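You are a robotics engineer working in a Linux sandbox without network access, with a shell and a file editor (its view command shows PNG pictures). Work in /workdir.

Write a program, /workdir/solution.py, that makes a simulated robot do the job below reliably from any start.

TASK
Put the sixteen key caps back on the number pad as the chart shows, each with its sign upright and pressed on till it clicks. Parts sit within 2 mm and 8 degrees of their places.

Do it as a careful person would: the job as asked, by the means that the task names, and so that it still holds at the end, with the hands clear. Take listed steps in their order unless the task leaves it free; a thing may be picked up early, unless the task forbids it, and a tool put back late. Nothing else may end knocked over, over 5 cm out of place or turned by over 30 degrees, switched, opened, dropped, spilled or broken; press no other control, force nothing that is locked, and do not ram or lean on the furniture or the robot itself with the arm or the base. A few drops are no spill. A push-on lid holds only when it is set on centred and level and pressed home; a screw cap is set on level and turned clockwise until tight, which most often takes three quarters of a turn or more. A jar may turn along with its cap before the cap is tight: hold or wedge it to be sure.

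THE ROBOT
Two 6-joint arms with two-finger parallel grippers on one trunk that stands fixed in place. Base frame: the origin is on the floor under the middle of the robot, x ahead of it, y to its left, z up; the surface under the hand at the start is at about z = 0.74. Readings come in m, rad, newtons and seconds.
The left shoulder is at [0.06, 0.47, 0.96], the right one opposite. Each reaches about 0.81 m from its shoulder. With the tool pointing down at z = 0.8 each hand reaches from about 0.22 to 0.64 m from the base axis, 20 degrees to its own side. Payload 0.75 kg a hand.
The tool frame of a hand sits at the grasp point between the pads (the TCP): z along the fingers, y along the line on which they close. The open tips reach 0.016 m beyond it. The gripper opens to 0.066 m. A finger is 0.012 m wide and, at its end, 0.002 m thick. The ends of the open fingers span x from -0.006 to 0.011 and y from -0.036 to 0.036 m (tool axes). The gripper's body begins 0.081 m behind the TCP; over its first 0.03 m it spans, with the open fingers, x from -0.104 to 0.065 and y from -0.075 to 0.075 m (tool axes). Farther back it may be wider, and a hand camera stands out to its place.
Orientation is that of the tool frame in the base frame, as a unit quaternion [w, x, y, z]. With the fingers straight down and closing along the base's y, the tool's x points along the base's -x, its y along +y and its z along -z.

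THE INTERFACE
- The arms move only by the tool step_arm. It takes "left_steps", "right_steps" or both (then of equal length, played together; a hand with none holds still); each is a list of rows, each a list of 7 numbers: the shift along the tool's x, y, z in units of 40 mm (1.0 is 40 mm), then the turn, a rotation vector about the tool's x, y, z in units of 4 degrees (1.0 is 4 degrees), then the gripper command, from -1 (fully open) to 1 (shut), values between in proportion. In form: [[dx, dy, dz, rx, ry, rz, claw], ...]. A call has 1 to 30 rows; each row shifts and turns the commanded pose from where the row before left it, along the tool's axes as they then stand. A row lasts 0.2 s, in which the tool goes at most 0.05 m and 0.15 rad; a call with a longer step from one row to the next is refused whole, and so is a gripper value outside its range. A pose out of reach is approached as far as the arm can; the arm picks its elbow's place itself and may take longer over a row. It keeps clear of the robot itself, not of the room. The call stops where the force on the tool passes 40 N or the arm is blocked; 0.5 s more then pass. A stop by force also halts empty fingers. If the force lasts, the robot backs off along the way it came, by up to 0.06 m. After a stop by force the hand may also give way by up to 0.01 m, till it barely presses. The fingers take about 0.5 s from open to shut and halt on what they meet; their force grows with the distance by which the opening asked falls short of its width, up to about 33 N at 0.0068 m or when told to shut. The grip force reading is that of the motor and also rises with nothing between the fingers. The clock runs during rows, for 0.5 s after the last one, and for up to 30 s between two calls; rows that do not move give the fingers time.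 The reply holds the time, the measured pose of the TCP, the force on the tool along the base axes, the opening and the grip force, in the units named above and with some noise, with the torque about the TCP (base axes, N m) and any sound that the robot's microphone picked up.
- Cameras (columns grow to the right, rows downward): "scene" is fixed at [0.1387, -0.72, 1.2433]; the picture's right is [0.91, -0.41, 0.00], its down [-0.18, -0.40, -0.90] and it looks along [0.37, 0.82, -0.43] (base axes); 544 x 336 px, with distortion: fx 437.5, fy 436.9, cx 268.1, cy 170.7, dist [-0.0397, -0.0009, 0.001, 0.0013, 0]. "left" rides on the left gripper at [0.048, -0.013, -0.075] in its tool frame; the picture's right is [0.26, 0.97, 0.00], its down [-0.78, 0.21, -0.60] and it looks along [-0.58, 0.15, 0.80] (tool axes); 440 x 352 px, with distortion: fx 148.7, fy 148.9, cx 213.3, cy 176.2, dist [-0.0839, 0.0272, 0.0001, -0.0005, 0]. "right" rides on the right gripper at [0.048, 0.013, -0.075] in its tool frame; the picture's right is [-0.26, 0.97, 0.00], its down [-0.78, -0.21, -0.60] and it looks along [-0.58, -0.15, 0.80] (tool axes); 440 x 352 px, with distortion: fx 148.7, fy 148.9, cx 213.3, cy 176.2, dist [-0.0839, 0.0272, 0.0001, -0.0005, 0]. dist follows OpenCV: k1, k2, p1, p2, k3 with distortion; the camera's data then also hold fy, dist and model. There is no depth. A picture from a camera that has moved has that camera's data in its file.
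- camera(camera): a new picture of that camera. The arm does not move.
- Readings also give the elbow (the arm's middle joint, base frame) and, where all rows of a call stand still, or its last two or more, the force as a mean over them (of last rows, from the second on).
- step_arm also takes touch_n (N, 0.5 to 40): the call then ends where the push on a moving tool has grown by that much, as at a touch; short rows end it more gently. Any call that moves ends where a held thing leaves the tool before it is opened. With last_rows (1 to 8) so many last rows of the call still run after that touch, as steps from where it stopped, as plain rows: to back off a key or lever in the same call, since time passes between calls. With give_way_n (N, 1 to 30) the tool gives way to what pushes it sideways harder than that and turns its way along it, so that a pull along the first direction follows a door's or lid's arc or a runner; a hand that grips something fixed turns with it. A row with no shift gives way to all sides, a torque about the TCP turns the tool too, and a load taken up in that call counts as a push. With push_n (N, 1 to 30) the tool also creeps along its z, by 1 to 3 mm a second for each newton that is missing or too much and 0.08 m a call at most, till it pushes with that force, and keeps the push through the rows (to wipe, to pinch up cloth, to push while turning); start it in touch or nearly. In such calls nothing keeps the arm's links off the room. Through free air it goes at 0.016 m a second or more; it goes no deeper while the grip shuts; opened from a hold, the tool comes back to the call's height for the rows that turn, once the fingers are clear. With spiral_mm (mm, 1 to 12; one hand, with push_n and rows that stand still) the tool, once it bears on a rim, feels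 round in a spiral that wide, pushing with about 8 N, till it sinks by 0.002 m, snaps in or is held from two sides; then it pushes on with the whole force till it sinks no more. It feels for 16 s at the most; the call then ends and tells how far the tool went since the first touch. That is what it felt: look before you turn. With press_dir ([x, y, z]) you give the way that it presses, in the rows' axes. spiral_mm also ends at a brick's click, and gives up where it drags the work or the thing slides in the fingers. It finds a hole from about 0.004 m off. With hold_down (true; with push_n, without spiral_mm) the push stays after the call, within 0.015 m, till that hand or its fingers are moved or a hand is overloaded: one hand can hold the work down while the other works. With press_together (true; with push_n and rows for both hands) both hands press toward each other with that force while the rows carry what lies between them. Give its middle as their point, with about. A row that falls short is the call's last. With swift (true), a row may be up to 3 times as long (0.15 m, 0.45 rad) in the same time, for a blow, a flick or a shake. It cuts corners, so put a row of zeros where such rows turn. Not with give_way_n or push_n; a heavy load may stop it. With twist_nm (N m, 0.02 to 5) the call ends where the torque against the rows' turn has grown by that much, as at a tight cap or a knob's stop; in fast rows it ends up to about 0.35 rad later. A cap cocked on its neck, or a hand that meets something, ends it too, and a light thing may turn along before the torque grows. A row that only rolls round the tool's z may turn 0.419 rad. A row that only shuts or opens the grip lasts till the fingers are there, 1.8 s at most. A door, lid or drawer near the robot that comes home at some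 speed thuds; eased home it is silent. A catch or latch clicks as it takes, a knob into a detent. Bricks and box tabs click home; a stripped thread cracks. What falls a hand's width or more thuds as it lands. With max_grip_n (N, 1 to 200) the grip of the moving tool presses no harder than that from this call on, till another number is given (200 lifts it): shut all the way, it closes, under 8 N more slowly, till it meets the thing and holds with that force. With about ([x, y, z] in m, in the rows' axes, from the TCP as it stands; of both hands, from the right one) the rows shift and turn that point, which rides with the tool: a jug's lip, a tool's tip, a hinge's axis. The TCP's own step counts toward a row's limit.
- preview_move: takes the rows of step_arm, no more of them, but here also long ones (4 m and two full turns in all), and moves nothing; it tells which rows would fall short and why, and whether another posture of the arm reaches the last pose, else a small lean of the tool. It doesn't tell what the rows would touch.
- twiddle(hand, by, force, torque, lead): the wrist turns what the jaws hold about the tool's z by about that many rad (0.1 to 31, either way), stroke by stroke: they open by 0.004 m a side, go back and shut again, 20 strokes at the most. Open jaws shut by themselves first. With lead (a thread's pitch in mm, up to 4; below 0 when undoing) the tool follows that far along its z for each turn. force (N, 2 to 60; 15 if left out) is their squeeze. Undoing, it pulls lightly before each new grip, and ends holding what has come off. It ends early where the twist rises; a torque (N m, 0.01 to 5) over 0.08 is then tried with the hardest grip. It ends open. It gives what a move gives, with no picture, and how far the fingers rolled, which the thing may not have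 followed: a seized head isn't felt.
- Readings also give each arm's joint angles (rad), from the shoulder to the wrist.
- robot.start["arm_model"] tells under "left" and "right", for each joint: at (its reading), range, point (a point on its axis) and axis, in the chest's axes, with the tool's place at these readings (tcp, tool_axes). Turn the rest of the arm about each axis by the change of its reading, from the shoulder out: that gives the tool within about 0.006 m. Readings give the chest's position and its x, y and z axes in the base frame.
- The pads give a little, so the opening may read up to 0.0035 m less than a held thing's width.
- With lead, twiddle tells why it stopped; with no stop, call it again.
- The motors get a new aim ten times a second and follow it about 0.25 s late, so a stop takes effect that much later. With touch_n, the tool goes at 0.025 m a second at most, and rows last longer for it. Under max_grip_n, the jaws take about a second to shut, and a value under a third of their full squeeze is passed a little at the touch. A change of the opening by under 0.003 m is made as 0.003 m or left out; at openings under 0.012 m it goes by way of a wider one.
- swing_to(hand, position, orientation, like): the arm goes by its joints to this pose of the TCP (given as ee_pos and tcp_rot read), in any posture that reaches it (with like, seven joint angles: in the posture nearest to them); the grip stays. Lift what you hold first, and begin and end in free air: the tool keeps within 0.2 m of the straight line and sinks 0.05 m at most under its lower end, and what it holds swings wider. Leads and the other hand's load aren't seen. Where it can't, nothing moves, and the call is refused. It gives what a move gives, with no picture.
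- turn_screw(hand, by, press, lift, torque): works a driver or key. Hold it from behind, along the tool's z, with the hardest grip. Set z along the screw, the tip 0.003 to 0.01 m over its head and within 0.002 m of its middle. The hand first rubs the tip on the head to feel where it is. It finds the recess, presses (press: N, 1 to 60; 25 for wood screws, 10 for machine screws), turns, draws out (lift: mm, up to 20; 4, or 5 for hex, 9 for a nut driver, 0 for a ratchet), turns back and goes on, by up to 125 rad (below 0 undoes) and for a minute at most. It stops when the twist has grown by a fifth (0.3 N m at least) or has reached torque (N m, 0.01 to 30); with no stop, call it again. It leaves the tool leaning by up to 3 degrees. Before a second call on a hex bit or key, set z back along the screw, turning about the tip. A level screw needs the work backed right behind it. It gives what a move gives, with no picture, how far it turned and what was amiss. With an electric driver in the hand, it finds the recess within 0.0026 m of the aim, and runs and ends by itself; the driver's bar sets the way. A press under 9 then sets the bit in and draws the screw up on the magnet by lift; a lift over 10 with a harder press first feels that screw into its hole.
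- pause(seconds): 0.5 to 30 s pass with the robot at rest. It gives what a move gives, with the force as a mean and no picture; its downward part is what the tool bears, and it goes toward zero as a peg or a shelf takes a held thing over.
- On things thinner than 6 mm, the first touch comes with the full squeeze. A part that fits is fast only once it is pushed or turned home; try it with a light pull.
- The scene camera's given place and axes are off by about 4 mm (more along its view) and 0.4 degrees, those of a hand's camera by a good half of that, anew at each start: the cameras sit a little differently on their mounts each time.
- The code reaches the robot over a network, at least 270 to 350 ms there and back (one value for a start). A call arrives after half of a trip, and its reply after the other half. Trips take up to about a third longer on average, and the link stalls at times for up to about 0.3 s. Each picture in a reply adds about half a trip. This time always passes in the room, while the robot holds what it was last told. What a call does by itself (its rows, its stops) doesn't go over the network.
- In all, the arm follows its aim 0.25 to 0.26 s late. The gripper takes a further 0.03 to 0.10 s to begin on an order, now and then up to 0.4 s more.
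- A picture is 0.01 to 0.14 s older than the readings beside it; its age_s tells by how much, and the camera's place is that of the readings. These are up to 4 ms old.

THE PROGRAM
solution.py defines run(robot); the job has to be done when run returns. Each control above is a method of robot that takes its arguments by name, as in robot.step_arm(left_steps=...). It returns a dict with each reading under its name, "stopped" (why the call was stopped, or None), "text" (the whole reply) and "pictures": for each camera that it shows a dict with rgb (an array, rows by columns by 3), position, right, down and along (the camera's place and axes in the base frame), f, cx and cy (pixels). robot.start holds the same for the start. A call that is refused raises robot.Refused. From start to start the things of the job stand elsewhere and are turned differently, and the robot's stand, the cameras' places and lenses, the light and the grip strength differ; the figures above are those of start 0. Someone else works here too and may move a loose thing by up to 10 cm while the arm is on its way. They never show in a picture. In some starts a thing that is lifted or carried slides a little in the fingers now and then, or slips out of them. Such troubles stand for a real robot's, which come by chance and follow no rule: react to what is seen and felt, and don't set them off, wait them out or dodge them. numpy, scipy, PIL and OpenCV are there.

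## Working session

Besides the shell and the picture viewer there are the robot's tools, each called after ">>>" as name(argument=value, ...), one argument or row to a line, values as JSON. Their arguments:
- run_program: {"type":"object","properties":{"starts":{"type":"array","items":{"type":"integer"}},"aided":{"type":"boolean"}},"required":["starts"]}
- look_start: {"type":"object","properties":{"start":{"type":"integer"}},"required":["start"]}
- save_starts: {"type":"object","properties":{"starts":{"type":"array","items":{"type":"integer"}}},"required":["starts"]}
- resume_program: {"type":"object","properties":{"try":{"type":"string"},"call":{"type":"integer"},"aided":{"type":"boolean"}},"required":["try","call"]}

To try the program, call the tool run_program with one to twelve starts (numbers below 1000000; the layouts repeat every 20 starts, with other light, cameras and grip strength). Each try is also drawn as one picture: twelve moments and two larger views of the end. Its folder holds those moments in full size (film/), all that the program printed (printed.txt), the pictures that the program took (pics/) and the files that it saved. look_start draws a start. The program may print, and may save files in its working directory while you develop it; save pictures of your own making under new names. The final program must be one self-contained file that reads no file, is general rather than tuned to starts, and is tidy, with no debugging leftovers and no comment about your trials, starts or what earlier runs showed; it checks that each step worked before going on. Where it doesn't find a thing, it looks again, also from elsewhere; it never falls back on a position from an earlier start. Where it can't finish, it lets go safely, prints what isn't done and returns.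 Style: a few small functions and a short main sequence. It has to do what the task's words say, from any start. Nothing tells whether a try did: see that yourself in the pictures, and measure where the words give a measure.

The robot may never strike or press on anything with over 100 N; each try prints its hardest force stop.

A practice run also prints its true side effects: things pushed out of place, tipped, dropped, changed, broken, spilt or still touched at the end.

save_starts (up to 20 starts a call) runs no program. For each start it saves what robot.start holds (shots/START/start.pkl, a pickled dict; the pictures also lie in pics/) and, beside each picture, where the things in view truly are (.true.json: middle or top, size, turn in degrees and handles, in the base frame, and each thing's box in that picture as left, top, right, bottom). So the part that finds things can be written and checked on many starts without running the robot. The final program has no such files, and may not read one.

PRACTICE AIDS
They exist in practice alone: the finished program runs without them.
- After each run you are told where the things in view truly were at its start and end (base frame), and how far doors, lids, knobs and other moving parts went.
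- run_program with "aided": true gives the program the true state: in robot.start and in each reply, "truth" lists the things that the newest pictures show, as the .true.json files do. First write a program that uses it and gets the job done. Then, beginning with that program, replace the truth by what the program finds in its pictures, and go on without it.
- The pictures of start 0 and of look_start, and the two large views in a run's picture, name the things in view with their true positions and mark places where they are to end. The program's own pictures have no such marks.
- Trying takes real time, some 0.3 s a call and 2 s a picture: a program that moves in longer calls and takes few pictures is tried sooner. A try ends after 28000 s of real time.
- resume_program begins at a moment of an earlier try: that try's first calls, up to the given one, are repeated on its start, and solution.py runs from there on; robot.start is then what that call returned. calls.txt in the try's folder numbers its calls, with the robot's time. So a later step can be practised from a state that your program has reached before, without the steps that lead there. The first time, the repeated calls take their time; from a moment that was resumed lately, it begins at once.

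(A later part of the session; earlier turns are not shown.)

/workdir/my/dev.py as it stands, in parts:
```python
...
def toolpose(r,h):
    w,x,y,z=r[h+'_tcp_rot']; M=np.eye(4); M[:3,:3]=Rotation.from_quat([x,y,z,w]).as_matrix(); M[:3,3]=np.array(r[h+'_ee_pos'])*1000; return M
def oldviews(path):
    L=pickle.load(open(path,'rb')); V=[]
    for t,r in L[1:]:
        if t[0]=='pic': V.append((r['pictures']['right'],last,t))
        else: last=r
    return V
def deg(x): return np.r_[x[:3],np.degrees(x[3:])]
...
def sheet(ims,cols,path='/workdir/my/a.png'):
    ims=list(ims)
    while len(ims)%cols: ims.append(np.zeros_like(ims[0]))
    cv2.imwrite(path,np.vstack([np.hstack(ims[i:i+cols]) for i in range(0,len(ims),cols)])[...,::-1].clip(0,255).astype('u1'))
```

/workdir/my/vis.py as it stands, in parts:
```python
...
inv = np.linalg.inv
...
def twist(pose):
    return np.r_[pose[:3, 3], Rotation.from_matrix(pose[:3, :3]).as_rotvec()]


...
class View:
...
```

```bash
cd /workdir; cat my/arm.py; cat my/spy.py; cat my/exp1.py; cat my/dev.py
```

```text
def leaning(at, lean, yaw=0.0):
    """Hand pose with the fingertips' lowest corner at a point, leaning forward, the camera on the far side."""
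    turn = Rotation.from_euler('xyz', (180, -lean, yaw), degrees=True).as_matrix()
    return frame(np.array(at, float) - turn @ TIP, turn)


def between(start, goal, share):
    turn = Rotation.from_rotvec(twist(inv(start) @ goal)[3:] * share).as_matrix()
    return frame(start[:3, 3] + (goal - start)[:3, 3] * share, start[:3, :3] @ turn)


TIP = np.array([-1.1, 0, 16])
TABLE = 748


class Arm:
    def __init__(self, robot, side):
        self.robot, self.side = robot, side
        model = robot.start['arm_model'][side]
        self.used = [i for i, axis in enumerate(model['axis']) if any(axis)]
        chest = frame(np.array(robot.start['chest position']) * 1000, np.array(robot.start['chest axes']).T)
        self.axes = np.array(model['axis'])[self.used] @ chest[:3, :3].T
        self.axes /= np.linalg.norm(self.axes, axis=1, keepdims=True)
        self.points = moved(chest, np.array(model['point'])[self.used] * 1000)
        self.rest, self.limits = np.array(model['at'])[self.used], np.array(model['range'])[self.used]
        self.rest_pose = chest @ frame(np.array(model['tcp']) * 1000, Rotation.from_matrix(np.array(model['tool_axes']).T).as_matrix())
        self.lag = np.array([(-5, 8, 1, 0, -2, -6), (3, 36, 19, 6, 3, 6)]) / 1000
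        self.offsets, self.pad = np.zeros(6), np.eye(4)
        self.doubt = np.diag(np.r_[0.015, 0.01, 0.01, 0.04, 0.04, 0.06, 30, 30, 10, 0.3] ** 2)
        self.claw = -1.0
        self.take(robot.start)
        self.aim = self.chain(self.joints)[0]
        self.mount = self.tool = inv(View(robot.start['pictures'][side]).read) @ self.aim

    def chain(self, joints):
        pose, axes, points = np.eye(4), [], []
        for axis, point, angle in zip(self.axes, self.points, joints - self.rest):
            axes.append(pose[:3, :3] @ axis)
            points.append(moved(pose, point))
            turn = cv2.Rodrigues(axis * angle)[0]
            pose = pose @ frame(point - turn @ point, turn)
        pose = pose @ self.rest_pose
        return pose, np.hstack([np.cross(axes, pose[:3, 3] - points), axes]).T

    def solve(self, goal, joints):
        for _ in range(30):
            pose, jacobian = self.chain(joints)
            error = np.r_[(goal - pose)[:3, 3], twist(goal @ inv(pose))[3:]]
            step = np.linalg.lstsq(jacobian, error, rcond=None)[0]
            joints = joints + step * min(1, 0.4 / (abs(step).max() + 1e-9))
            if abs(step).max() < 1e-5:
                return joints
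        return None

    def take(self, reply):
        self.reply = reply
        w, x, y, z = reply[self.side + '_tcp_rot']
        read = frame(np.array(reply[self.side + '_ee_pos']) * 1000, Rotation.from_quat((x, y, z, w)).as_matrix())
        self.joints = self.solve(read, np.array(reply[self.side + '_joint angles'])[self.used])
        self.opening = reply[self.side + '_opening'] * 1000
        self.force = np.array(reply[self.side + '_contact_force'])

    @property
    def pose(self):
        return inv(self.pad) @ self.chain(self.joints + self.offsets)[0]

    def swing(self, goal):
        x, y, z, w = Rotation.from_matrix(goal[:3, :3]).as_quat()
        self.take(self.robot.swing_to(hand=self.side, position=list(goal[:3, 3] / 1000), orientation=[w, x, y, z],
                                      like=[0.8, 0.3, 0, 1.2, 0, 1.2, -2.3]))
        self.aim = goal

    def send(self, aims, **options):
        rows = []
        for aim in aims:
            step = twist(inv(self.aim) @ aim)
            parts = int(max(np.linalg.norm(step[:3]) / 48, np.linalg.norm(step[3:]) / 0.14)) + 1
            start = self.aim
            for part in range(parts):
                reached = between(start, aim, (part + 1) / parts)
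                step, self.aim = twist(inv(self.aim) @ reached), reached
                rows.append([*(step[:3] / 40).tolist(), *(np.degrees(step[3:]) / 4).tolist(), self.claw])
        for first in range(0, len(rows), 30):
            self.take(self.robot.step_arm(**{self.side + '_steps': rows[first:first + 30]}, **options))

    def go(self, *goals, pace=25):
        start, joints, aims = self.pose, self.joints, []
        for goal in goals:
            step = twist(inv(start) @ goal)
            count = int(max(np.linalg.norm(step[:3]) / pace, np.linalg.norm(step[3:]) / 0.09)) + 2
            first = joints
            for share in np.sin(np.linspace(0, np.pi / 2, count + 1)[1:]):
                last, joints = joints, self.solve(self.pad @ between(start, goal, share), joints + self.offsets) - self.offsets
                way = np.sign(joints - last) * np.clip(abs(joints - first) / 0.0015, 0, 1)
                lag = self.lag.mean(0) + way * (self.lag[0] - self.lag[1]) / 2
                aims.append(self.chain(joints - lag)[0])
            start = goal
        self.send(aims)
        for edge, sign in enumerate((1, -1)):
            self.lag[edge] += 0.4 * (way == sign) * np.clip(self.joints - joints, -0.008, 0.008)
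        self.aim_joints = joints - lag
        note('go', self.side, miss=twist(self.pose)[:3] - goal[:3, 3], dq=(joints - first) * 1000, err=(self.joints - joints) * 1000, lag=(self.joints - joints + lag) * 1000)  #dev

    def jaws(self, opening, **options):
        self.claw = 1 - opening / 33
        self.send([self.aim], **options)

    def look(self):
        view = View(self.robot.camera(camera=self.side)['pictures'][self.side])
        self.joints = self.solve(view.read @ self.mount, self.joints)
        view.hide_fingers(self.tool, self.opening)
        view.place = self.pose @ inv(self.tool)
        return view

    def learn(self, view, pad):
        """Update the joints' zero offsets and the pad's place from the pad's pose in a picture."""
        pose, jacobian = self.chain(self.joints + self.offsets)
        seen = self.pad @ inv(pad) @ self.tool
        error = np.r_[(seen - pose)[:3, 3], twist(seen @ inv(pose))[3:]]
        shift = np.zeros((6, 4))
        shift[:3, :3] = np.eye(3)
        shift[:, 3] = np.r_[np.cross((0, 0, 1), (seen - self.pad)[:3, 3]), 0, 0, 1]
        H = np.hstack([jacobian, -shift])
        noise = np.diag(np.r_[0.6, 0.6, 0.6, 0.006, 0.006, 0.003] ** 2)
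        gain = self.doubt @ H.T @ inv(H @ self.doubt @ H.T + noise)
        change = gain @ error
        self.doubt = self.doubt - gain @ H @ self.doubt
        self.offsets = self.offsets + change[:6]
        self.pad = frame(change[6:9]) @ self.pad @ frame(turn=(0, 0, change[9]))
        view.place = self.pose @ inv(self.tool)


import pickle as _pickle, time as _time
np.set_printoptions(precision=2, suppress=True, linewidth=200)
LOG = []


def note(*words, **values):
    LOG.append(('note', words, values))
    if words[0] != 'go':
        print('[%d]' % Spy.calls, *words, *(f'{k}={np.round(v, 2) if not isinstance(v, (str, type(None), bool)) else v}' for k, v in values.items()), flush=True)


def deg(x):
    return np.r_[x[:3], np.degrees(x[3:])]


class Spy:
    calls = 0

    def __init__(self, robot):
        self.robot, self.start, self.Refused = robot, robot.start, robot.Refused
        LOG.append(('start', {}, self.strip(robot.start)))

    def strip(self, reply):
        out = dict(reply)
        out['pictures'] = {c: {**p, 'rgb': cv2.imencode('.png', p['rgb'])[1]} for c, p in reply['pictures'].items()}
        return out

    def __getattr__(self, name):
        def call(**args):
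            reply = getattr(self.robot, name)(**args)
            Spy.calls += 1
            LOG.append((name, args, self.strip(reply)))
            extra = {k: v for k, v in reply.items() if not k.startswith(('left', 'right', 'chest', 'time', 'text', 'pictures', 'taken', 'truth')) and v}
            if extra:
                print('[%d]' % Spy.calls, name, extra, flush=True)
            return reply
        return call


def run(robot):
    t0 = _time.time()
    try:
        main(Spy(robot))
    finally:
        _pickle.dump(LOG, open('log.pkl', 'wb'))
        print('real', round(_time.time() - t0), 'cpu', round(_time.process_time()))


def setup(robot, arm):
    view = View(robot.start['pictures'][arm.side])
    view.layers[DARK] = -view.rgb[..., 0] - view.rgb[..., 1]
    arm.tool, q = track(view, finger_blocks(arm.opening), arm.mount, (3, 3, 3, .003, .003, .003), 8)
    note('fingers', d=deg(twist(inv(arm.mount) @ arm.tool)), q=q)
    arm.swing(leaning((440, -90 if arm.side == 'right' else 40, 890), 30))
    view = arm.look()
    pad = find_pad(view, TABLE)
    pad, q = track(view, pad_blocks({'Num'}), pad, (10, 10, 8, .05, .05, .05), 6)
    w = twist(view.place @ pad)
    arm.pad = frame(w[:3], (0, 0, w[5]))
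    arm.learn(view, pad)
    note('pad', w=deg(w), q=q)


def see_pad(arm, view, mounted={'Num'}, learn=True):
    pad, q = track(view, pad_blocks(mounted), inv(view.place), (4, 4, 3, .02, .02, .02), 5)
    note('pad', d=deg(twist(view.place @ pad)), q=q, n=len(track.last[0]))
    if learn:
        arm.learn(view, pad)
    return pad


def main(robot):
    left, arm = Arm(robot, 'left'), Arm(robot, 'right')
    left.go(frame((0, 180, 0)) @ left.pose)
    setup(robot, arm)
    for at in ((-50, 0, 70), (10, -60, 60)):
        arm.go(leaning(at, 30)); see_pad(arm, arm.look())
    note('dq', dq=np.degrees(arm.offsets), pad=deg(twist(arm.pad)))
    key = '2'
    cap = frame((3, -92, 10), (0, 0, np.radians(11)))
    grip = lambda up: leaning((-1, 0, up), 30)
    arm.jaws(34)
    for up in (15, -4, -4):
        arm.go(cap @ grip(up))
        view = arm.look()
        M, q = track(view, [(cap_block(key), TOP)], inv(view.place) @ cap, (3, 3, .01, 1e-4, 1e-4, .1), 5)
        cap = view.place @ M
        note('cap', cap=deg(twist(cap)), q=q, tip=moved(inv(cap) @ arm.pose, TIP))
        see_pad(arm, view, learn=False)
    arm.jaws(0, max_grip_n=15)
    note('shut', op=arm.opening, f=arm.reply['right_grasp_force'])
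    view = arm.look()
    held, q = track(view, [(cap_block(key), TOP)], inv(view.place) @ cap, (3, 3, .01, 1e-4, 1e-4, .1), 3)
    note('held', d=deg(twist(view.place @ held)), q=q)
    arm.go(frame((0, 0, 35)) @ arm.pose)
    view = arm.look()
    held, q = track(view, [(cap_block(key), TOP)], held, (3, 3, .01, 1e-4, 1e-4, .1), 3)
    note('held', d=deg(twist(view.place @ held)), q=q, op=arm.opening)
    local = np.eye(4)
    for z in (42, 37, 36, 36):
        arm.go(local @ frame((*place_of(key), z)) @ inv(held) @ arm.tool)
        view = arm.look()
        held, q = track(view, [(cap_block(key), TOP)], held, (.5, .5, .01, 1e-4, 1e-4, .02))
        view.paint(view.hidden, moved(held, cap_block(key)), 255, 5)
        pad = see_pad(arm, view, learn=False)
        local = view.place @ pad
        note('rel', d=deg(twist(inv(frame((*place_of(key), 0))) @ inv(pad) @ held)), q=q)
    arm.go(local @ frame((*place_of(key), 32)) @ inv(held) @ arm.tool)
    for i in range(12):
        view = arm.look()
        held2, q = track(view, [(cap_block(key), TOP)], held, (1.5, 1.5, .01, 1e-4, 1e-4, .05))
        view.paint(view.hidden, moved(held2, cap_block(key)), 255, 5)
        pad = see_pad(arm, view, learn=False)
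        note('rel', d=deg(twist(inv(frame((*place_of(key), 0))) @ inv(pad) @ held2)), q=q, F=arm.force, op=arm.opening, lag=1000 * (arm.joints - arm.solve(arm.aim, arm.joints)))
        arm.send([frame((0, 0, -3)) @ arm.aim])
        if 'click' in arm.reply['text']: print(arm.reply['text'])
    robot.camera(camera='scene')
    arm.send([frame((0, 0, 25)) @ arm.aim])
    arm.jaws(22)
    arm.look()
    arm.go(frame((0, 0, 30)) @ arm.pose)
    arm.look()
import sys,pickle,time; sys.path.insert(0,'/workdir/my')
import numpy as np, cv2
from scipy.spatial.transform import Rotation
np.set_printoptions(precision=2,suppress=True,linewidth=170)
def toolpose(r,h):
    w,x,y,z=r[h+'_tcp_rot']; M=np.eye(4); M[:3,:3]=Rotation.from_quat([x,y,z,w]).as_matrix(); M[:3,3]=np.array(r[h+'_ee_pos'])*1000; return M
def oldviews(path):
    L=pickle.load(open(path,'rb')); V=[]
    for t,r in L[1:]:
        if t[0]=='pic': V.append((r['pictures']['right'],last,t))
        else: last=r
    return V
def deg(x): return np.r_[x[:3],np.degrees(x[3:])]
def drawfit(view,last,f=5,size=None,centre=None):
    found,at,normal,res,trust,bloom=last
    c=at.mean(0) if centre is None else np.array(centre); size=size or 160
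    x0,y0=np.clip((c-size/2).astype(int),0,[440-size,352-size])
    im=cv2.resize(view.rgb[y0:y0+size,x0:x0+size],None,fx=f,fy=f,interpolation=cv2.INTER_CUBIC).clip(0,255).astype('u1')
    for a,n,r,t in zip(at,normal,res,trust):
        p=(a-(x0,y0)+.5)*f-.5; q=p+n*r*f
        cv2.line(im,tuple(np.round(p).astype(int)),tuple(np.round(q).astype(int)),(255,255,0))
        cv2.circle(im,tuple(np.round(p).astype(int)),1,(0,255,0) if t>.1 and abs(r)<.7 else (255,0,255),-1)
    return im
def sheet(ims,cols,path='/workdir/my/a.png'):
    ims=list(ims)
    while len(ims)%cols: ims.append(np.zeros_like(ims[0]))
    cv2.imwrite(path,np.vstack([np.hstack(ims[i:i+cols]) for i in range(0,len(ims),cols)])[...,::-1].clip(0,255).astype('u1'))
```

```bash
cd /workdir; cat runs/006_start1/printed.txt | cut -c1-260; ls runs/006_start1/pics | head -60; python3 - <<'E'
import pickle,numpy as np
np.set_printoptions(precision=1,suppress=True,linewidth=200)
L=pickle.load(open('runs/006_start1/log.pkl','rb'))
for e in L:
    if e[0]=='note' and e[1][0]=='go': print(e[1][1],*[f'{k}={v}' for k,v in e[2].items()])
E
```

```text
[1] fingers d=[-3.81 -1.66  2.52  0.03 -0.02 -0.05] q=1.0
[3] pad w=[524.01 -55.33 747.85  -1.1    0.6    0.1 ] q=0.98
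[5] pad d=[-0.5   0.38 -0.84  0.01  0.01 -0.04] q=0.98 n=755
[7] pad d=[-0.03 -0.58 -0.6  -0.01 -0.13  0.12] q=0.99 n=417
[7] dq dq=[-0.03 -0.26  0.06 -0.11 -0.92  0.46] pad=[526.9  -49.49 751.75   0.     0.     0.18]
[10] cap cap=[  2.75 -91.64  10.    -0.    -0.    11.4 ] q=0.82 tip=[ 2.33 -0.6  17.33]
[10] pad d=[-0.51  0.45 -1.34 -0.01 -0.1   0.09] q=0.96 n=500
[12] cap cap=[  2.62 -91.81  10.    -0.    -0.     9.56] q=0.89 tip=[ 2.48 -0.44 -2.15]
[12] pad d=[-0.31  0.37 -1.18 -0.13 -0.14  0.02] q=0.97 n=529
[14] cap cap=[  2.68 -91.51  10.    -0.    -0.    10.59] q=0.96 tip=[ 0.7  -2.68 -2.65]
[14] pad d=[-0.45  0.48 -0.93 -0.1  -0.02  0.09] q=0.97 n=520
[15] shut op=14.3 f=12.8
[16] held d=[  2.68 -91.51  10.    -0.    -0.    10.59] q=0.0
[18] held d=[  5.44 -89.69  48.    -0.16  -0.11  10.81] q=0.0 op=14.3
[20] pad d=[-0.26 -0.31 -0.21 -0.13  0.23  0.  ] q=0.98 n=478
[20] rel d=[ 1.34 -0.18 39.62 -0.15 -0.12 -0.2 ] q=0.0
[22] pad d=[-0.3  -0.27 -0.07 -0.18  0.21 -0.02] q=0.97 n=479
[22] rel d=[ 1.41 -0.12 39.79 -0.13 -0.11 -0.22] q=0.0
[24] pad d=[-0.32  0.03 -0.18 -0.11  0.17  0.01] q=0.98 n=481
[24] rel d=[ 1.27  0.05 36.46 -0.33  0.01 -0.02] q=0.0
[26] pad d=[-0.43  0.02 -0.06 -0.1   0.16  0.01] q=0.98 n=480
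[26] rel d=[ 2.54  0.47 38.47 -0.38 -0.23 -0.03] q=0.0
[28] pad d=[-0.27 -0.05  0.09 -0.04 -0.04 -0.07] q=0.98 n=469
[28] rel d=[ 3.3   3.44 38.    0.31 -0.39  0.48] q=0.0 F=[1.4 1.4 1.5] op=14.3 lag=[ -4.45  16.62  -9.57   7.29   8.16 -12.75]
[30] pad d=[-0.1   0.08 -0.25 -0.06 -0.07 -0.02] q=0.97 n=475
[30] rel d=[ 3.48  3.76 36.69  0.48 -0.44  0.43] q=0.0 F=[1.4 0.6 2.3] op=14.3 lag=[ -4.58  14.83 -10.36   7.88   7.79 -13.04]
[32] pad d=[-0.29  0.15 -0.08 -0.01  0.12  0.03] q=0.98 n=480
[32] rel d=[ 3.72  4.11 34.67  0.46 -0.74  0.5 ] q=0.0 F=[-0.7 -0.4  2.8] op=14.3 lag=[ -4.25  12.84 -10.06   6.99   7.31 -14.32]
[34] pad d=[-0.19  0.16 -0.25 -0.03  0.07 -0.  ] q=0.97 n=461
[34] rel d=[ 4.32  4.13 34.6   0.56 -0.9   0.49] q=0.0 F=[ 0.  -0.1  3.8] op=14.3 lag=[ -4.39   8.36  -9.58   4.65   8.51 -13.13]
[36] pad d=[-0.26  0.15 -0.03 -0.02  0.11 -0.05] q=0.98 n=450
[36] rel d=[ 6.48  2.65 32.05  0.39 -1.18  0.55] q=0.0 F=[-4.8 -5.2  7.1] op=14.3 lag=[ -7.37   8.27 -10.18  -0.77   8.3  -14.14]
[38] pad d=[-0.25 -0.21 -0.21 -0.05 -0.05 -0.03] q=0.97 n=449
[38] rel d=[ 7.38  2.35 31.2   0.51 -1.14  0.41] q=0.0 F=[-1.7 -2.6  6.5] op=14.3 lag=[ -8.85   4.11  -8.12  -1.59   8.34 -13.09]
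[40] pad d=[-0.21 -0.02  0.03 -0.1   0.05 -0.05] q=0.97 n=449
[40] rel d=[ 8.58  2.   29.1   0.65 -1.35  0.46] q=0.0 F=[-0.9 -3.4  7.4] op=14.3 lag=[-10.7    3.24  -9.7   -1.82   7.32 -15.2 ]
[42] pad d=[-0.23  0.08 -0.15 -0.06  0.02 -0.04] q=0.98 n=445
[42] rel d=[ 8.77  2.02 28.89  0.68 -1.4   0.32] q=0.0 F=[-3.9 -5.   9.7] op=14.3 lag=[-10.44  -1.08 -10.06  -1.5   11.05 -14.53]
[44] pad d=[-0.05  0.13  0.04 -0.17  0.14 -0.07] q=0.96 n=443
[44] rel d=[ 9.49  1.99 28.3   0.7  -1.69  0.43] q=0.0 F=[-4.9 -6.7 11.6] op=14.3 lag=[-10.85  -3.66 -13.19  -2.63  15.13 -18.36]
[46] pad d=[-0.12  0.24 -0.04 -0.32  0.18 -0.14] q=0.97 n=432
[46] rel d=[10.67  1.97 27.4   1.07 -1.92  0.47] q=0.0 F=[-3.7 -5.8 11.6] op=14.3 lag=[-12.11  -6.81 -12.73  -3.84  12.89 -17.28]
[48] pad d=[ 0.04  0.46  0.03 -0.35  0.19 -0.18] q=0.97 n=434
[48] rel d=[11.23  2.03 26.46  1.16 -2.1   0.45] q=0.0 F=[-4.3 -6.6 14.5] op=14.5 lag=[-12.06  -9.2  -14.43  -5.75  14.91 -16.35]
[50] pad d=[ 0.25  0.59  0.01 -0.37  0.19 -0.22] q=0.96 n=429
[50] rel d=[11.36  2.06 26.31  1.22 -2.2   0.48] q=0.0 F=[-6.8 -8.  17.7] op=14.3 lag=[-12.1  -13.9  -14.67  -5.03  18.08 -18.34]
real 124 cpu 5
000_left.json
000_left.png
000_right.json
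000_right.png
000_scene.json
000_scene.png
004_right.json
004_right.png
006_right.json
006_right.png
009_right.json
009_right.png
012_right.json
012_right.png
015_right.json
015_right.png
017_right.json
017_right.png
019_right.json
019_right.png
022_right.json
022_right.png
024_right.json
024_right.png
026_right.json
026_right.png
029_right.json
029_right.png
031_right.json
031_right.png
034_right.json
034_right.png
036_right.json
036_right.png
038_right.json
038_right.png
041_right.json
041_right.png
043_right.json
043_right.png
045_right.json
045_right.png
048_right.json
048_right.png
050_right.json
050_right.png
052_right.json
052_right.png
055_right.json
055_right.png
057_right.json
057_right.png
059_right.json
059_right.png
062_scene.json
062_scene.png
065_right.json
065_right.png
068_right.json
068_right.png
left miss=[-0.2  2.4 10.5] dq=[-287.9 -521.   674.6   -6.9 -154.2 -288.6] err=[ -7.7 -34.5   0.    3.8 -13.5 -11.4] lag=[ -4.7   1.5   1.    9.8 -10.5  -5.4]
right miss=[-0.5  0.7 -0.7] dq=[  -7.   267.8 -248.5   -3.1  -16.2  -13.7] err=[ 1.6  4.2 -6.2  2.   5.8  1.3] lag=[ 4.6 12.2 12.8  2.   3.8  7.3]
right miss=[-1.1 -2.  -2.3] dq=[-160.4  -11.6   60.6   20.5 -121.  -134.8] err=[-0.8 -1.   9.8 -4.3 -3.8  4.8] lag=[ 2.9  8.7 10.8 -3.6 -0.8 11.3]
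right miss=[1.  0.3 2. ] dq=[ -67.9  -51.9  228.6  -12.4 -263.  -156.6] err=[ -1.1  -2.1  -4.    6.4   3.4 -13.7] lag=[ 2.2 33.9  0.2  5.4  4.9 -5.3]
right miss=[1.1 0.3 2.9] dq=[  2.5  37.1  15.1 -45.5 -46.8  54.5] err=[-0.2 -4.1 -2.2 -1.1  3.   0. ] lag=[-5.2  5.2  0.4  4.9  5.9 -6. ]
right miss=[-0.2 -2.   1. ] dq=[  7.9   0.1   6.7 -19.9   7.5  55.5] err=[ -3.4  -5.3   5.2   7.3   0.5 -11.7] lag=[ -8.5  15.4   6.9  12.8   0.9 -17.7]
right miss=[0.3 1.7 2.3] dq=[  0.  -72.1  -1.7  66.7  63.1 -76.9] err=[  1.5  -2.3  -4.5   5.9   2.9 -10.2] lag=[-0.3 32.9 12.   7.5  3.4 -4.9]
right miss=[-0.4 -1.  -2.5] dq=[ 196.4  229.9 -431.9  -24.6  341.7  286.6] err=[-1.5  2.2  3.1  3.1 -2.5  2.8] lag=[-7.9  9.8 17.8  7.  -0.8 -6.4]
right miss=[-1.2  0.3  2.5] dq=[  0.6  -0.4   9.4   0.7 -10.3   1.9] err=[ 3.1 -6.9  6.  -4.8  1.3  8. ] lag=[-1.  17.8  9.8  1.2  5.3 -0.1]
right miss=[-1.2  0.5 -0. ] dq=[  0.7   1.2  10.6  -0.6 -12.7   3.5] err=[ 2.5 -1.3  3.1 -2.5 -0.2  2.7] lag=[-1.9  9.9  9.3  5.   4.3 -2.2]
right miss=[-0.   0.4  2. ] dq=[  0.5  -6.1  13.8  -0.8 -11.3   6.8] err=[ 2.1 -2.1 -1.3 -5.5  3.9  2. ] lag=[-1.8 32.1  6.1  2.3  8.4 -1.8]
right miss=[0.5 3.4 5.5] dq=[  0.6   0.4  21.   -0.9 -22.1  12.5] err=[  2.5  -9.5   2.7  -3.5 -10.5   0. ] lag=[-1.4  7.9  9.6  4.3 -4.4 -3. ]
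right miss=[-0.1  1.2 -4.5] dq=[  0.  -51.1  -6.2  24.3  48.9 -38.6] err=[  2.1  14.3 -12.6  -1.7   4.2  -2.3] lag=[ 0.1 47.7  3.4  3.5  4.9 -0.3]
```

View /workdir/runs/006_start1/film.png

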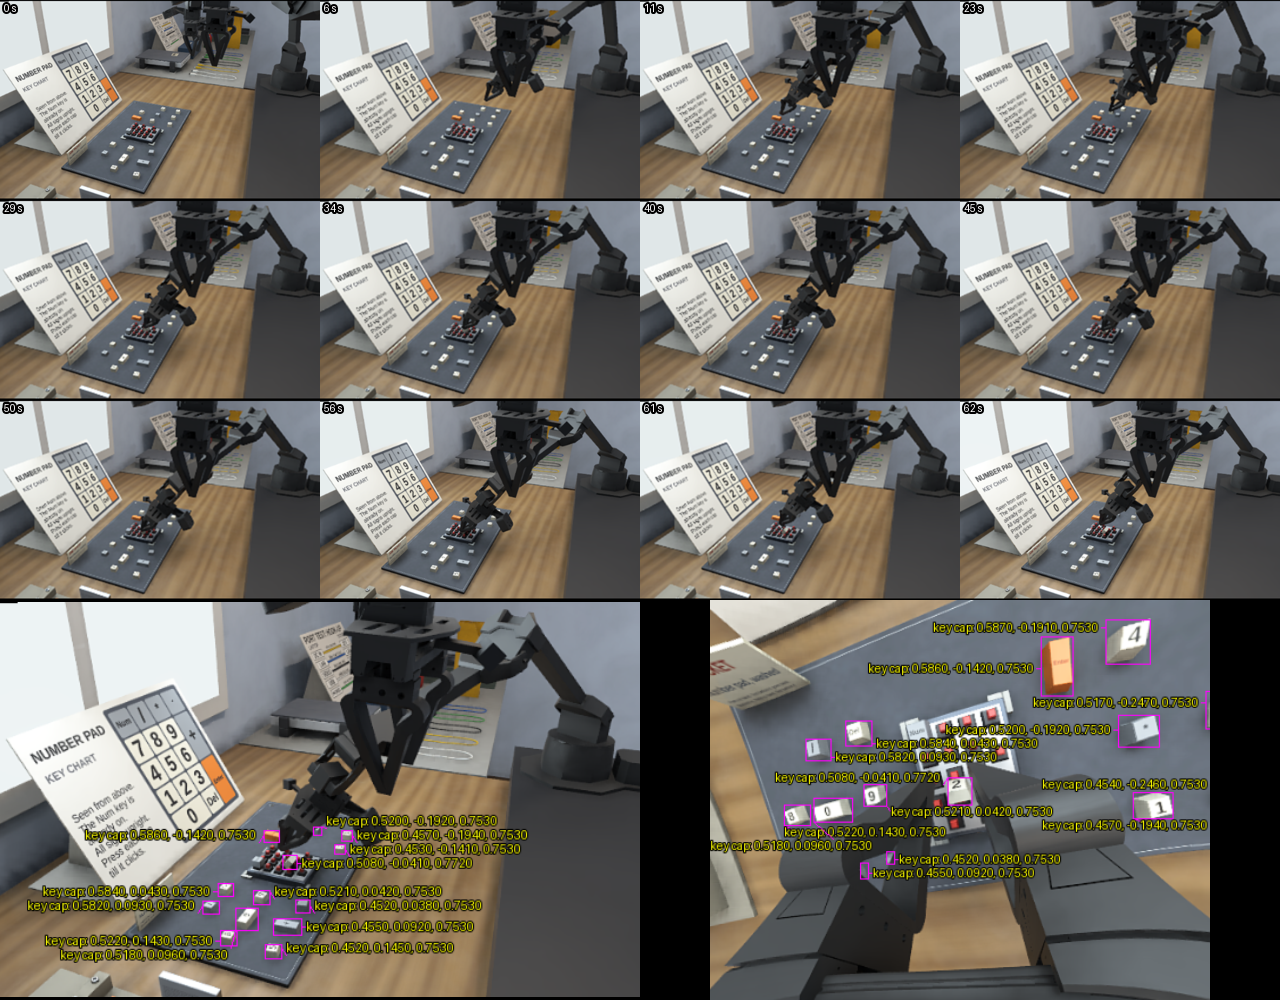

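```bash
cd /workdir; python3 - <<'E'
import sys; sys.path.insert(0,'my')
from dev import *
import glob
fs=sorted(glob.glob('runs/006_start1/pics/*_right.png'))
print(len(fs))
sel=[5,6,7,8,12,13,15,17,19,21,24,25]
ims=[]
for i in sel:
    im=cv2.imread(fs[i])[...,::-1]
    c=im[100:220,160:280]
    c=cv2.resize(c,None,fx=3,fy=3,interpolation=cv2.INTER_CUBIC).copy()
    cv2.putText(c,fs[i][-13:-10],(3,14),0,.5,(255,255,0))
    ims.append(c)
sheet(ims,4)
L=pickle.load(open('runs/006_start1/log.pkl','rb'))
for e in L:
    if e[0] in('step_arm',):
        r=e[2]; print(len(e[1].get('right_steps',[])),round(r['time'],2),np.array(r['right_ee_pos'])*1000,np.array(r['right_joint angles']).round(3).tolist())
print(L[-3][2]['text'] if L[-3][0]!='note' else L[-2][2])
E
```

```text
27
0 2.7 [ 401.6 -232.5 1014.6] [0.607, 0.209, 0.0, 1.45, 0.0, 1.499, 0.604]
5 8.4 [468.3 -52.  833.2] [0.935, 0.77, 0.0, 1.237, -0.541, 0.904, -1.922]
5 11.0 [ 527.2 -113.8  820.9] [0.771, 0.764, 0.0, 1.292, -0.522, 0.787, -2.059]
1 13.0 [ 527.2 -113.8  819.2] [0.77, 0.764, 0.0, 1.297, -0.518, 0.78, -2.07]
4 14.8 [ 521.5 -145.5  789.9] [0.7, 0.71, 0.0, 1.522, -0.524, 0.517, -2.239]
2 16.8 [ 521.5 -145.3  771.8] [0.702, 0.749, 0.0, 1.524, -0.571, 0.482, -2.189]
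2 18.8 [ 520.  -147.6  770. ] [0.705, 0.752, 0.0, 1.524, -0.583, 0.497, -2.149]
1 21.3 [ 519.4 -147.1  770. ] [0.707, 0.752, 0.0, 1.524, -0.585, 0.499, -2.143]
3 23.3 [ 522.  -145.   807.6] [0.707, 0.682, 0.0, 1.504, -0.508, 0.572, -2.238]
6 26.1 [498.9 -45.8 799.9] [0.901, 0.92, 0.0, 1.065, -0.527, 0.92, -1.955]
2 28.1 [498.  -44.7 799.8] [0.902, 0.922, 0.0, 1.061, -0.531, 0.923, -1.951]
2 30.2 [498.  -44.5 796.4] [0.902, 0.927, 0.0, 1.059, -0.531, 0.92, -1.955]
2 32.2 [499.1 -44.3 798.3] [0.904, 0.929, 0.0, 1.054, -0.536, 0.923, -1.953]
2 34.2 [499.5 -41.3 797.9] [0.904, 0.929, 0.0, 1.058, -0.536, 0.904, -1.951]
1 36.0 [500.1 -41.  796.5] [0.904, 0.93, 0.0, 1.059, -0.539, 0.899, -1.948]
1 37.8 [500.2 -40.7 794.6] [0.904, 0.934, 0.0, 1.059, -0.541, 0.894, -1.946]
1 39.6 [500.7 -40.8 794.5] [0.904, 0.934, 0.0, 1.061, -0.546, 0.89, -1.939]
1 41.4 [501.7 -41.1 793.4] [0.902, 0.937, 0.0, 1.061, -0.553, 0.887, -1.937]
1 43.2 [503.4 -42.3 791.3] [0.901, 0.941, 0.0, 1.061, -0.557, 0.881, -1.932]
1 45.0 [504.9 -42.9 789.1] [0.897, 0.946, 0.0, 1.061, -0.56, 0.876, -1.93]
1 46.8 [505.4 -42.7 788.5] [0.897, 0.948, 0.0, 1.059, -0.562, 0.874, -1.927]
1 48.6 [506.  -42.6 788. ] [0.897, 0.949, 0.0, 1.058, -0.567, 0.873, -1.925]
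1 50.5 [507.2 -42.4 787. ] [0.895, 0.953, 0.0, 1.056, -0.569, 0.867, -1.922]
1 52.2 [507.8 -42.3 785.9] [0.895, 0.955, 0.0, 1.056, -0.574, 0.864, -1.918]
1 54.0 [508.1 -42.1 785.7] [0.895, 0.956, 0.0, 1.056, -0.576, 0.862, -1.915]
1 55.7 [509.8 -42.1 783.5] [0.894, 0.963, 0.0, 1.052, -0.583, 0.857, -1.909]
1 57.4 [508.1 -43.9 784.8] [0.892, 0.958, 0.0, 1.054, -0.565, 0.867, -1.923]
1 59.1 [507.7 -44.2 784.7] [0.892, 0.958, 0.0, 1.052, -0.564, 0.871, -1.925]
3 61.2 [510.2 -43.2 810.5] [0.892, 0.929, 0.0, 1.018, -0.539, 0.935, -1.972]
time: 61.2
left_ee_pos: [0.2775, 0.2628, 1.0956]
left_tcp_rot: [0.01, 0.004, 1.0, -0.008]
left_contact_force: [0.8, -0.8, 0.4]
left_moment: [-0.01, -0.02, 0.01]
left_opening: 0.0659
left_grasp_force: 0.1
left_joint angles: [0.761, -0.206, 0.0, 1.677, -0.002, 1.646, 0.754]
left_elbow: [0.0581, 0.4721, 1.2659]
right_ee_pos: [0.5102, -0.0432, 0.8105]
right_tcp_rot: [0.012, 0.964, -0.004, 0.264]
right_contact_force: [-0.7, 0.1, -2.1]
right_moment: [-0.01, -0.03, -0.03]
right_opening: 0.0225
right_grasp_force: 0.0
right_joint angles: [0.892, 0.929, 0.0, 1.018, -0.539, 0.935, -1.972]
right_elbow: [0.2329, -0.255, 1.092]
right joints allow a turn about the tool's z of: [4.887, -1.047]
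chest position: [-0.0001, -0.0001, 0.9598]
chest axes: [[1.0, 0.0, 0.0], [0.0, 1.0, 0.0], [0.0, 0.0, 1.0]]
```

View /workdir/my/a.png

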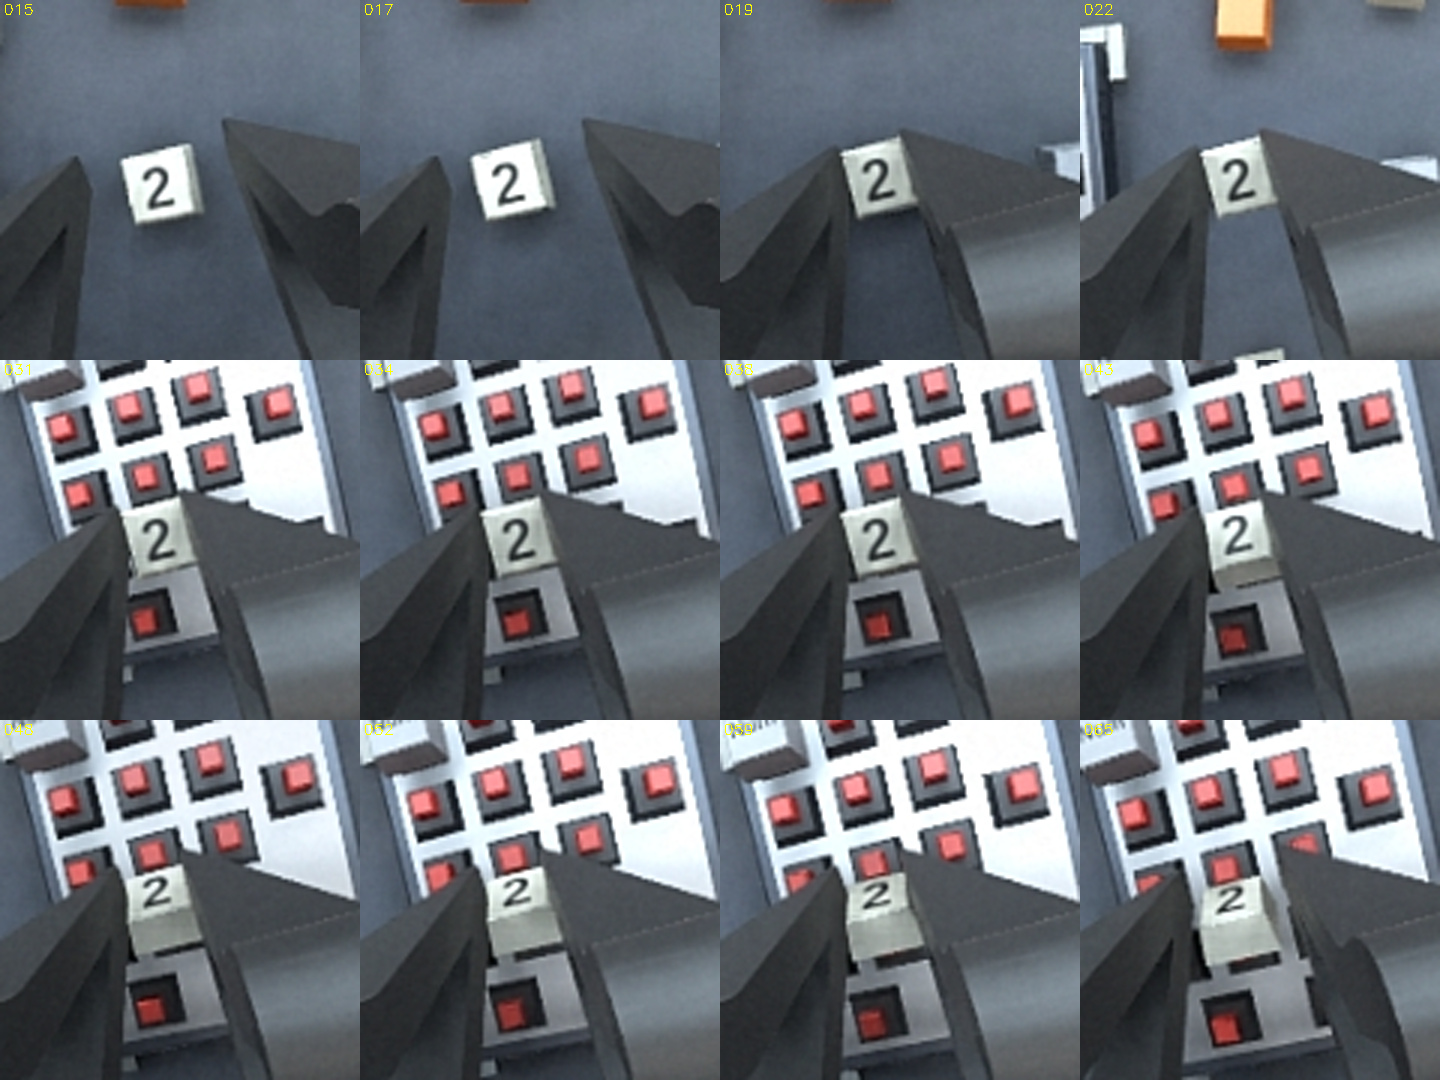

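```bash
cd /workdir; python3 - <<'E'
import sys; sys.path.insert(0,'my')
from dev import *
exec(open('my/vis.py').read())
L=pickle.load(open('runs/006_start1/log.pkl','rb'))
def V(p): 
    p=dict(p); p['rgb']=cv2.imdecode(p['rgb'],1); return View(p)
s=L[0][2]
print({k:v for k,v in s['pictures']['right'].items() if k!='rgb'})
print(s['right_ee_pos'],s['right_tcp_rot'],s['right_joint angles'])
mount=inv(V(s['pictures']['right']).read)@toolpose(s,'right')
for e in L[1:]:
    if e[0] in('step_arm','swing_to'): last=toolpose(e[2],'right')
    if e[0]=='camera' and 'right' in e[2]['pictures']:
        p=V(e[2]['pictures']['right']).read@mount
        print((p-last)[:3,3],deg(twist(p@inv(last)))[3:], e[2].get('time'), e[2]['pictures']['right']['age_s'])
print(e[2].keys())
E
```

```text
{'position': array([ 0.36, -0.22,  1.09]), 'right': array([ 0.25,  0.97, -0.02]), 'down': array([ 0.79, -0.19,  0.59]), 'along': array([ 0.56, -0.16, -0.81]), 'f': 148.7, 'cx': 213.3, 'cy': 176.2, 'fy': 148.9, 'dist': array([-0.08,  0.03,  0.  , -0.  ,  0.  ]), 'model': 'radial', 'age_s': 0.105}
[0.4008, -0.2328, 1.0149] [-0.009, -0.002, 1.0, -0.006] [0.607, 0.209, 0.0, 1.449, 0.0, 1.506, 0.604]
[1.69 0.3  0.09] [-0.42 -0.11  0.03] None 0.109
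[2.44 0.29 0.25] [-0.13  0.06  0.01] None 0.101
[ 2.69 -0.07  0.44] [-0.2   0.01 -0.05] None 0.087
[2.11 0.14 0.29] [-0.1  -0.02 -0.07] None 0.109
[ 2.14 -0.24 -1.04] [-0.35  0.04 -0.06] None 0.106
[2.4  0.07 0.36] [-0.27 -0.09 -0.09] None 0.112
[2.45 0.14 0.37] [-0.28 -0.   -0.06] None 0.087
[2.47 0.13 0.64] [-0.2  -0.03 -0.11] None 0.091
[ 1.61  0.67 -0.02] [-0.34 -0.15  0.03] None 0.101
[ 2.53 -0.28  0.38] [-0.23  0.08 -0.1 ] None 0.084
[ 2.35 -0.09  0.36] [-0.19  0.03 -0.05] None 0.094
[2.35 0.15 0.54] [-0.23  0.02 -0.07] None 0.091
[ 2.72 -0.2   0.46] [-0.29  0.03 -0.1 ] None 0.114
[ 2.43 -0.08  0.18] [-0.14  0.06 -0.1 ] None 0.087
[ 2.48 -0.04  0.28] [-0.22 -0.05 -0.01] None 0.116
[2.62 0.09 0.09] [-0.25 -0.01 -0.09] None 0.086
[ 3.71 -1.07 -1.15] [-0.17 -0.04 -0.14] None 0.105
[ 2.8  -0.52 -0.14] [-0.13 -0.04 -0.03] None 0.101
[ 2.57 -0.08  0.18] [-0.15  0.09 -0.03] None 0.114
[ 2.22 -0.18  0.39] [-0.11  0.01 -0.05] None 0.1
[ 2.56 -0.2   0.47] [-0.19 -0.04  0.02] None 0.089
[ 2.47 -0.27  0.41] [-0.2   0.02 -0.07] None 0.112
[ 2.56 -0.09  0.62] [-0.14  0.05 -0.13] None 0.114
[ 2.6  -0.13  0.62] [-0.14 -0.03 -0.03] None 0.11
[ 2.61 -0.36  0.38] [-0.24 -0.01 -0.1 ] None 0.114
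[ 2.19 -0.03  0.67] [-0.19  0.01 -0.1 ] None 0.108
dict_keys(['stopped', 'text', 'taken', 'pictures'])
```

```bash
cd /workdir; python3 - <<'E'
import sys; sys.path.insert(0,'my')
from dev import *
exec(open('my/vis.py').read())
np.set_printoptions(precision=2,suppress=True)
L=pickle.load(open('runs/006_start1/log.pkl','rb'))
def V(p): 
    p=dict(p); 
    if p['rgb'].ndim<3: p['rgb']=cv2.imdecode(p['rgb'],1)
    return View(p)
s=L[0][2]
print(s['pictures']['right']['position'].tolist(),s['pictures']['right']['along'].tolist())
print('start',deg(twist(inv(toolpose(s,'right'))@V(s['pictures']['right']).read)))
for e in L[1:12]:
    if e[0] in('step_arm','swing_to'): last=toolpose(e[2],'right')
    if e[0]=='camera' and 'right' in e[2]['pictures']:
        print(deg(twist(inv(last)@V(e[2]['pictures']['right']).read)))
print(e)
for k in range(0,20,2):
    s=pickle.load(open(f'shots/{k}/start.pkl','rb'))
    print(k,deg(twist(inv(toolpose(s,'right'))@V(s['pictures']['right']).read)),deg(twist(inv(toolpose(s,'left'))@V(s['pictures']['left']).read)))
for n in ('004_start1','005_start2','005_start3','005_start5'):
    print(n)
    W=oldviews(f'runs/{n}/log.pkl')
    a=np.array([deg(twist(inv(toolpose(l,'right'))@V(p).read)) for p,l,t in W]); print(a.mean(0),a.std(0))
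print(s['text'][:3000])
E
```

```text
[0.3559, -0.2194, 1.0903] [0.5631, -0.1621, -0.8103]
start [ 46.2   12.68 -74.74 -25.59 -33.5  100.73]
[ 47.61  11.71 -74.16 -25.78 -33.04 100.65]
[ 48.55  12.19 -73.74 -25.74 -33.42 100.7 ]
('step_arm', {'right_steps': [[0.5041024968982384, 0.4707232141855776, 0.09338635785353802, 0.10230789069576775, 0.09782475756724854, 0.05245039797680658, -1.0], [0.3125472462202282, 0.4235949548438036, 0.2644312410708508, 0.01047837008139521, 0.021132323766981966, -0.007930500414921587, -1.0], [0.24767814404734168, 0.3365366759926939, 0.2095063026427681, 0.00829237008100718, 0.01592818378706692, -0.006684179001856485, -1.0], [-0.08911583044601343, 0.2749197136076475, 0.4368739109106642, -0.22110608097564557, -0.26029897656450673, -0.13778709674712314, -1.0], [0.05410770859531908, 0.07408965079294064, 0.04636187161254242, 0.0037164810706454554, 0.0012277794530755656, -0.00048283684604411703, -1.0]]}, {'stopped': None, 'text': "time: 11.0\nleft_ee_pos: [0.278, 0.261, 1.0951]\nleft_tcp_rot: [0.01, 0.004, 1.0, -0.007]\nleft_contact_force: [2.1, -2.1, 1.1]\nleft_moment: [0.01, -0.01, 0.02]\nleft_opening: 0.0659\nleft_grasp_force: 0.0\nleft_joint angles: [0.766, -0.201, 0.0, 1.674, -0.002, 1.644, 0.756]\nleft_elbow: [0.0592, 0.4709, 1.2659]\nright_ee_pos: [0.5272, -0.1138, 0.8209]\nright_tcp_rot: [0.01, 0.968, 0.003, 0.252]\nright_contact_force: [0.1, 1.4, 0.6]\nright_moment: [-0.04, 0.02, -0.05]\nright_opening: 0.0659\nright_grasp_force: 0.0\nright_joint angles: [0.771, 0.764, 0.0, 1.292, -0.522, 0.787, -2.059]\nright_elbow: [0.24, -0.2951, 1.1352]\nright joints allow a turn about the tool's z of: [5.061, -0.873]\nchest position: [-0.0001, -0.0001, 0.9598]\nchest axes: [[1.0, 0.0, 0.0], [0.0, 1.0, 0.0], [0.0, 0.0, 1.0]]", 'time': 11.0, 'left_ee_pos':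 [0.278, 0.261, 1.0951], 'left_tcp_rot': [0.01, 0.004, 1.0, -0.007], 'left_contact_force': [2.1, -2.1, 1.1], 'left_moment': [0.01, -0.01, 0.02], 'left_opening': 0.0659, 'left_grasp_force': 0.0, 'left_joint angles': [0.766, -0.201, 0.0, 1.674, -0.002, 1.644, 0.756], 'left_elbow': [0.0592, 0.4709, 1.2659], 'right_ee_pos': [0.5272, -0.1138, 0.8209], 'right_tcp_rot': [0.01, 0.968, 0.003, 0.252], 'right_contact_force': [0.1, 1.4, 0.6], 'right_moment': [-0.04, 0.02, -0.05], 'right_opening': 0.0659, 'right_grasp_force': 0.0, 'right_joint angles': [0.771, 0.764, 0.0, 1.292, -0.522, 0.787, -2.059], 'right_elbow': [0.24, -0.2951, 1.1352], "right joints allow a turn about the tool's z of": [5.061, -0.873], 'chest position': [-0.0001, -0.0001, 0.9598], 'chest axes': [[1.0, 0.0, 0.0], [0.0, 1.0, 0.0], [0.0, 0.0, 1.0]], 'pictures': {}})
0 [ 48.29  13.19 -74.65 -25.76 -33.22 100.74] [ 47.25 -12.28 -75.4  -31.14 -23.82  72.31]
2 [ 46.54  13.09 -74.56 -25.78 -33.34 100.84] [ 47.43 -12.59 -75.25 -31.23 -23.98  72.43]
4 [ 48.69  13.55 -74.61 -25.62 -33.44 100.73] [ 47.68 -12.67 -75.59 -31.1  -24.06  72.3 ]
6 [ 46.09  12.53 -74.41 -25.67 -33.52 100.83] [ 47.48 -12.42 -75.28 -31.12 -24.04  72.46]
8 [ 47.3   11.59 -74.44 -25.73 -33.3  100.86] [ 47.73 -12.52 -75.48 -31.31 -23.95  72.38]
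10 [ 48.35  13.34 -74.73 -25.68 -33.44 100.78] [ 47.73 -12.74 -75.27 -31.11 -24.05  72.47]
12 [ 47.31  14.14 -74.44 -25.68 -33.22 100.89] [ 47.66 -12.57 -75.51 -31.15 -23.94  72.41]
14 [ 48.99  13.1  -74.14 -25.64 -33.44 100.7 ] [ 47.71 -12.62 -75.58 -31.06 -23.97  72.3 ]
16 [ 48.7   11.9  -74.51 -25.74 -33.17 100.84] [ 47.58 -12.63 -75.47 -31.21 -23.83  72.41]
18 [ 48.73  12.59 -74.94 -25.63 -33.41 100.79] [ 47.76 -12.42 -75.67 -30.98 -24.02  72.36]
004_start1
[ 48.6   12.43 -73.95 -25.76 -33.31 100.76] [0.34 0.39 0.46 0.07 0.07 0.08]
005_start2Traceback (most recent call last):
  File "<stdin>", line 23, in <module>
  File "/workdir/my/dev.py", line 10, in oldviews
    if t[0]=='pic': V.append((r['pictures']['right'],last,t))
                              ~~~~~~~~~~~~~^^^^^^^^^
KeyError: 'right'
```

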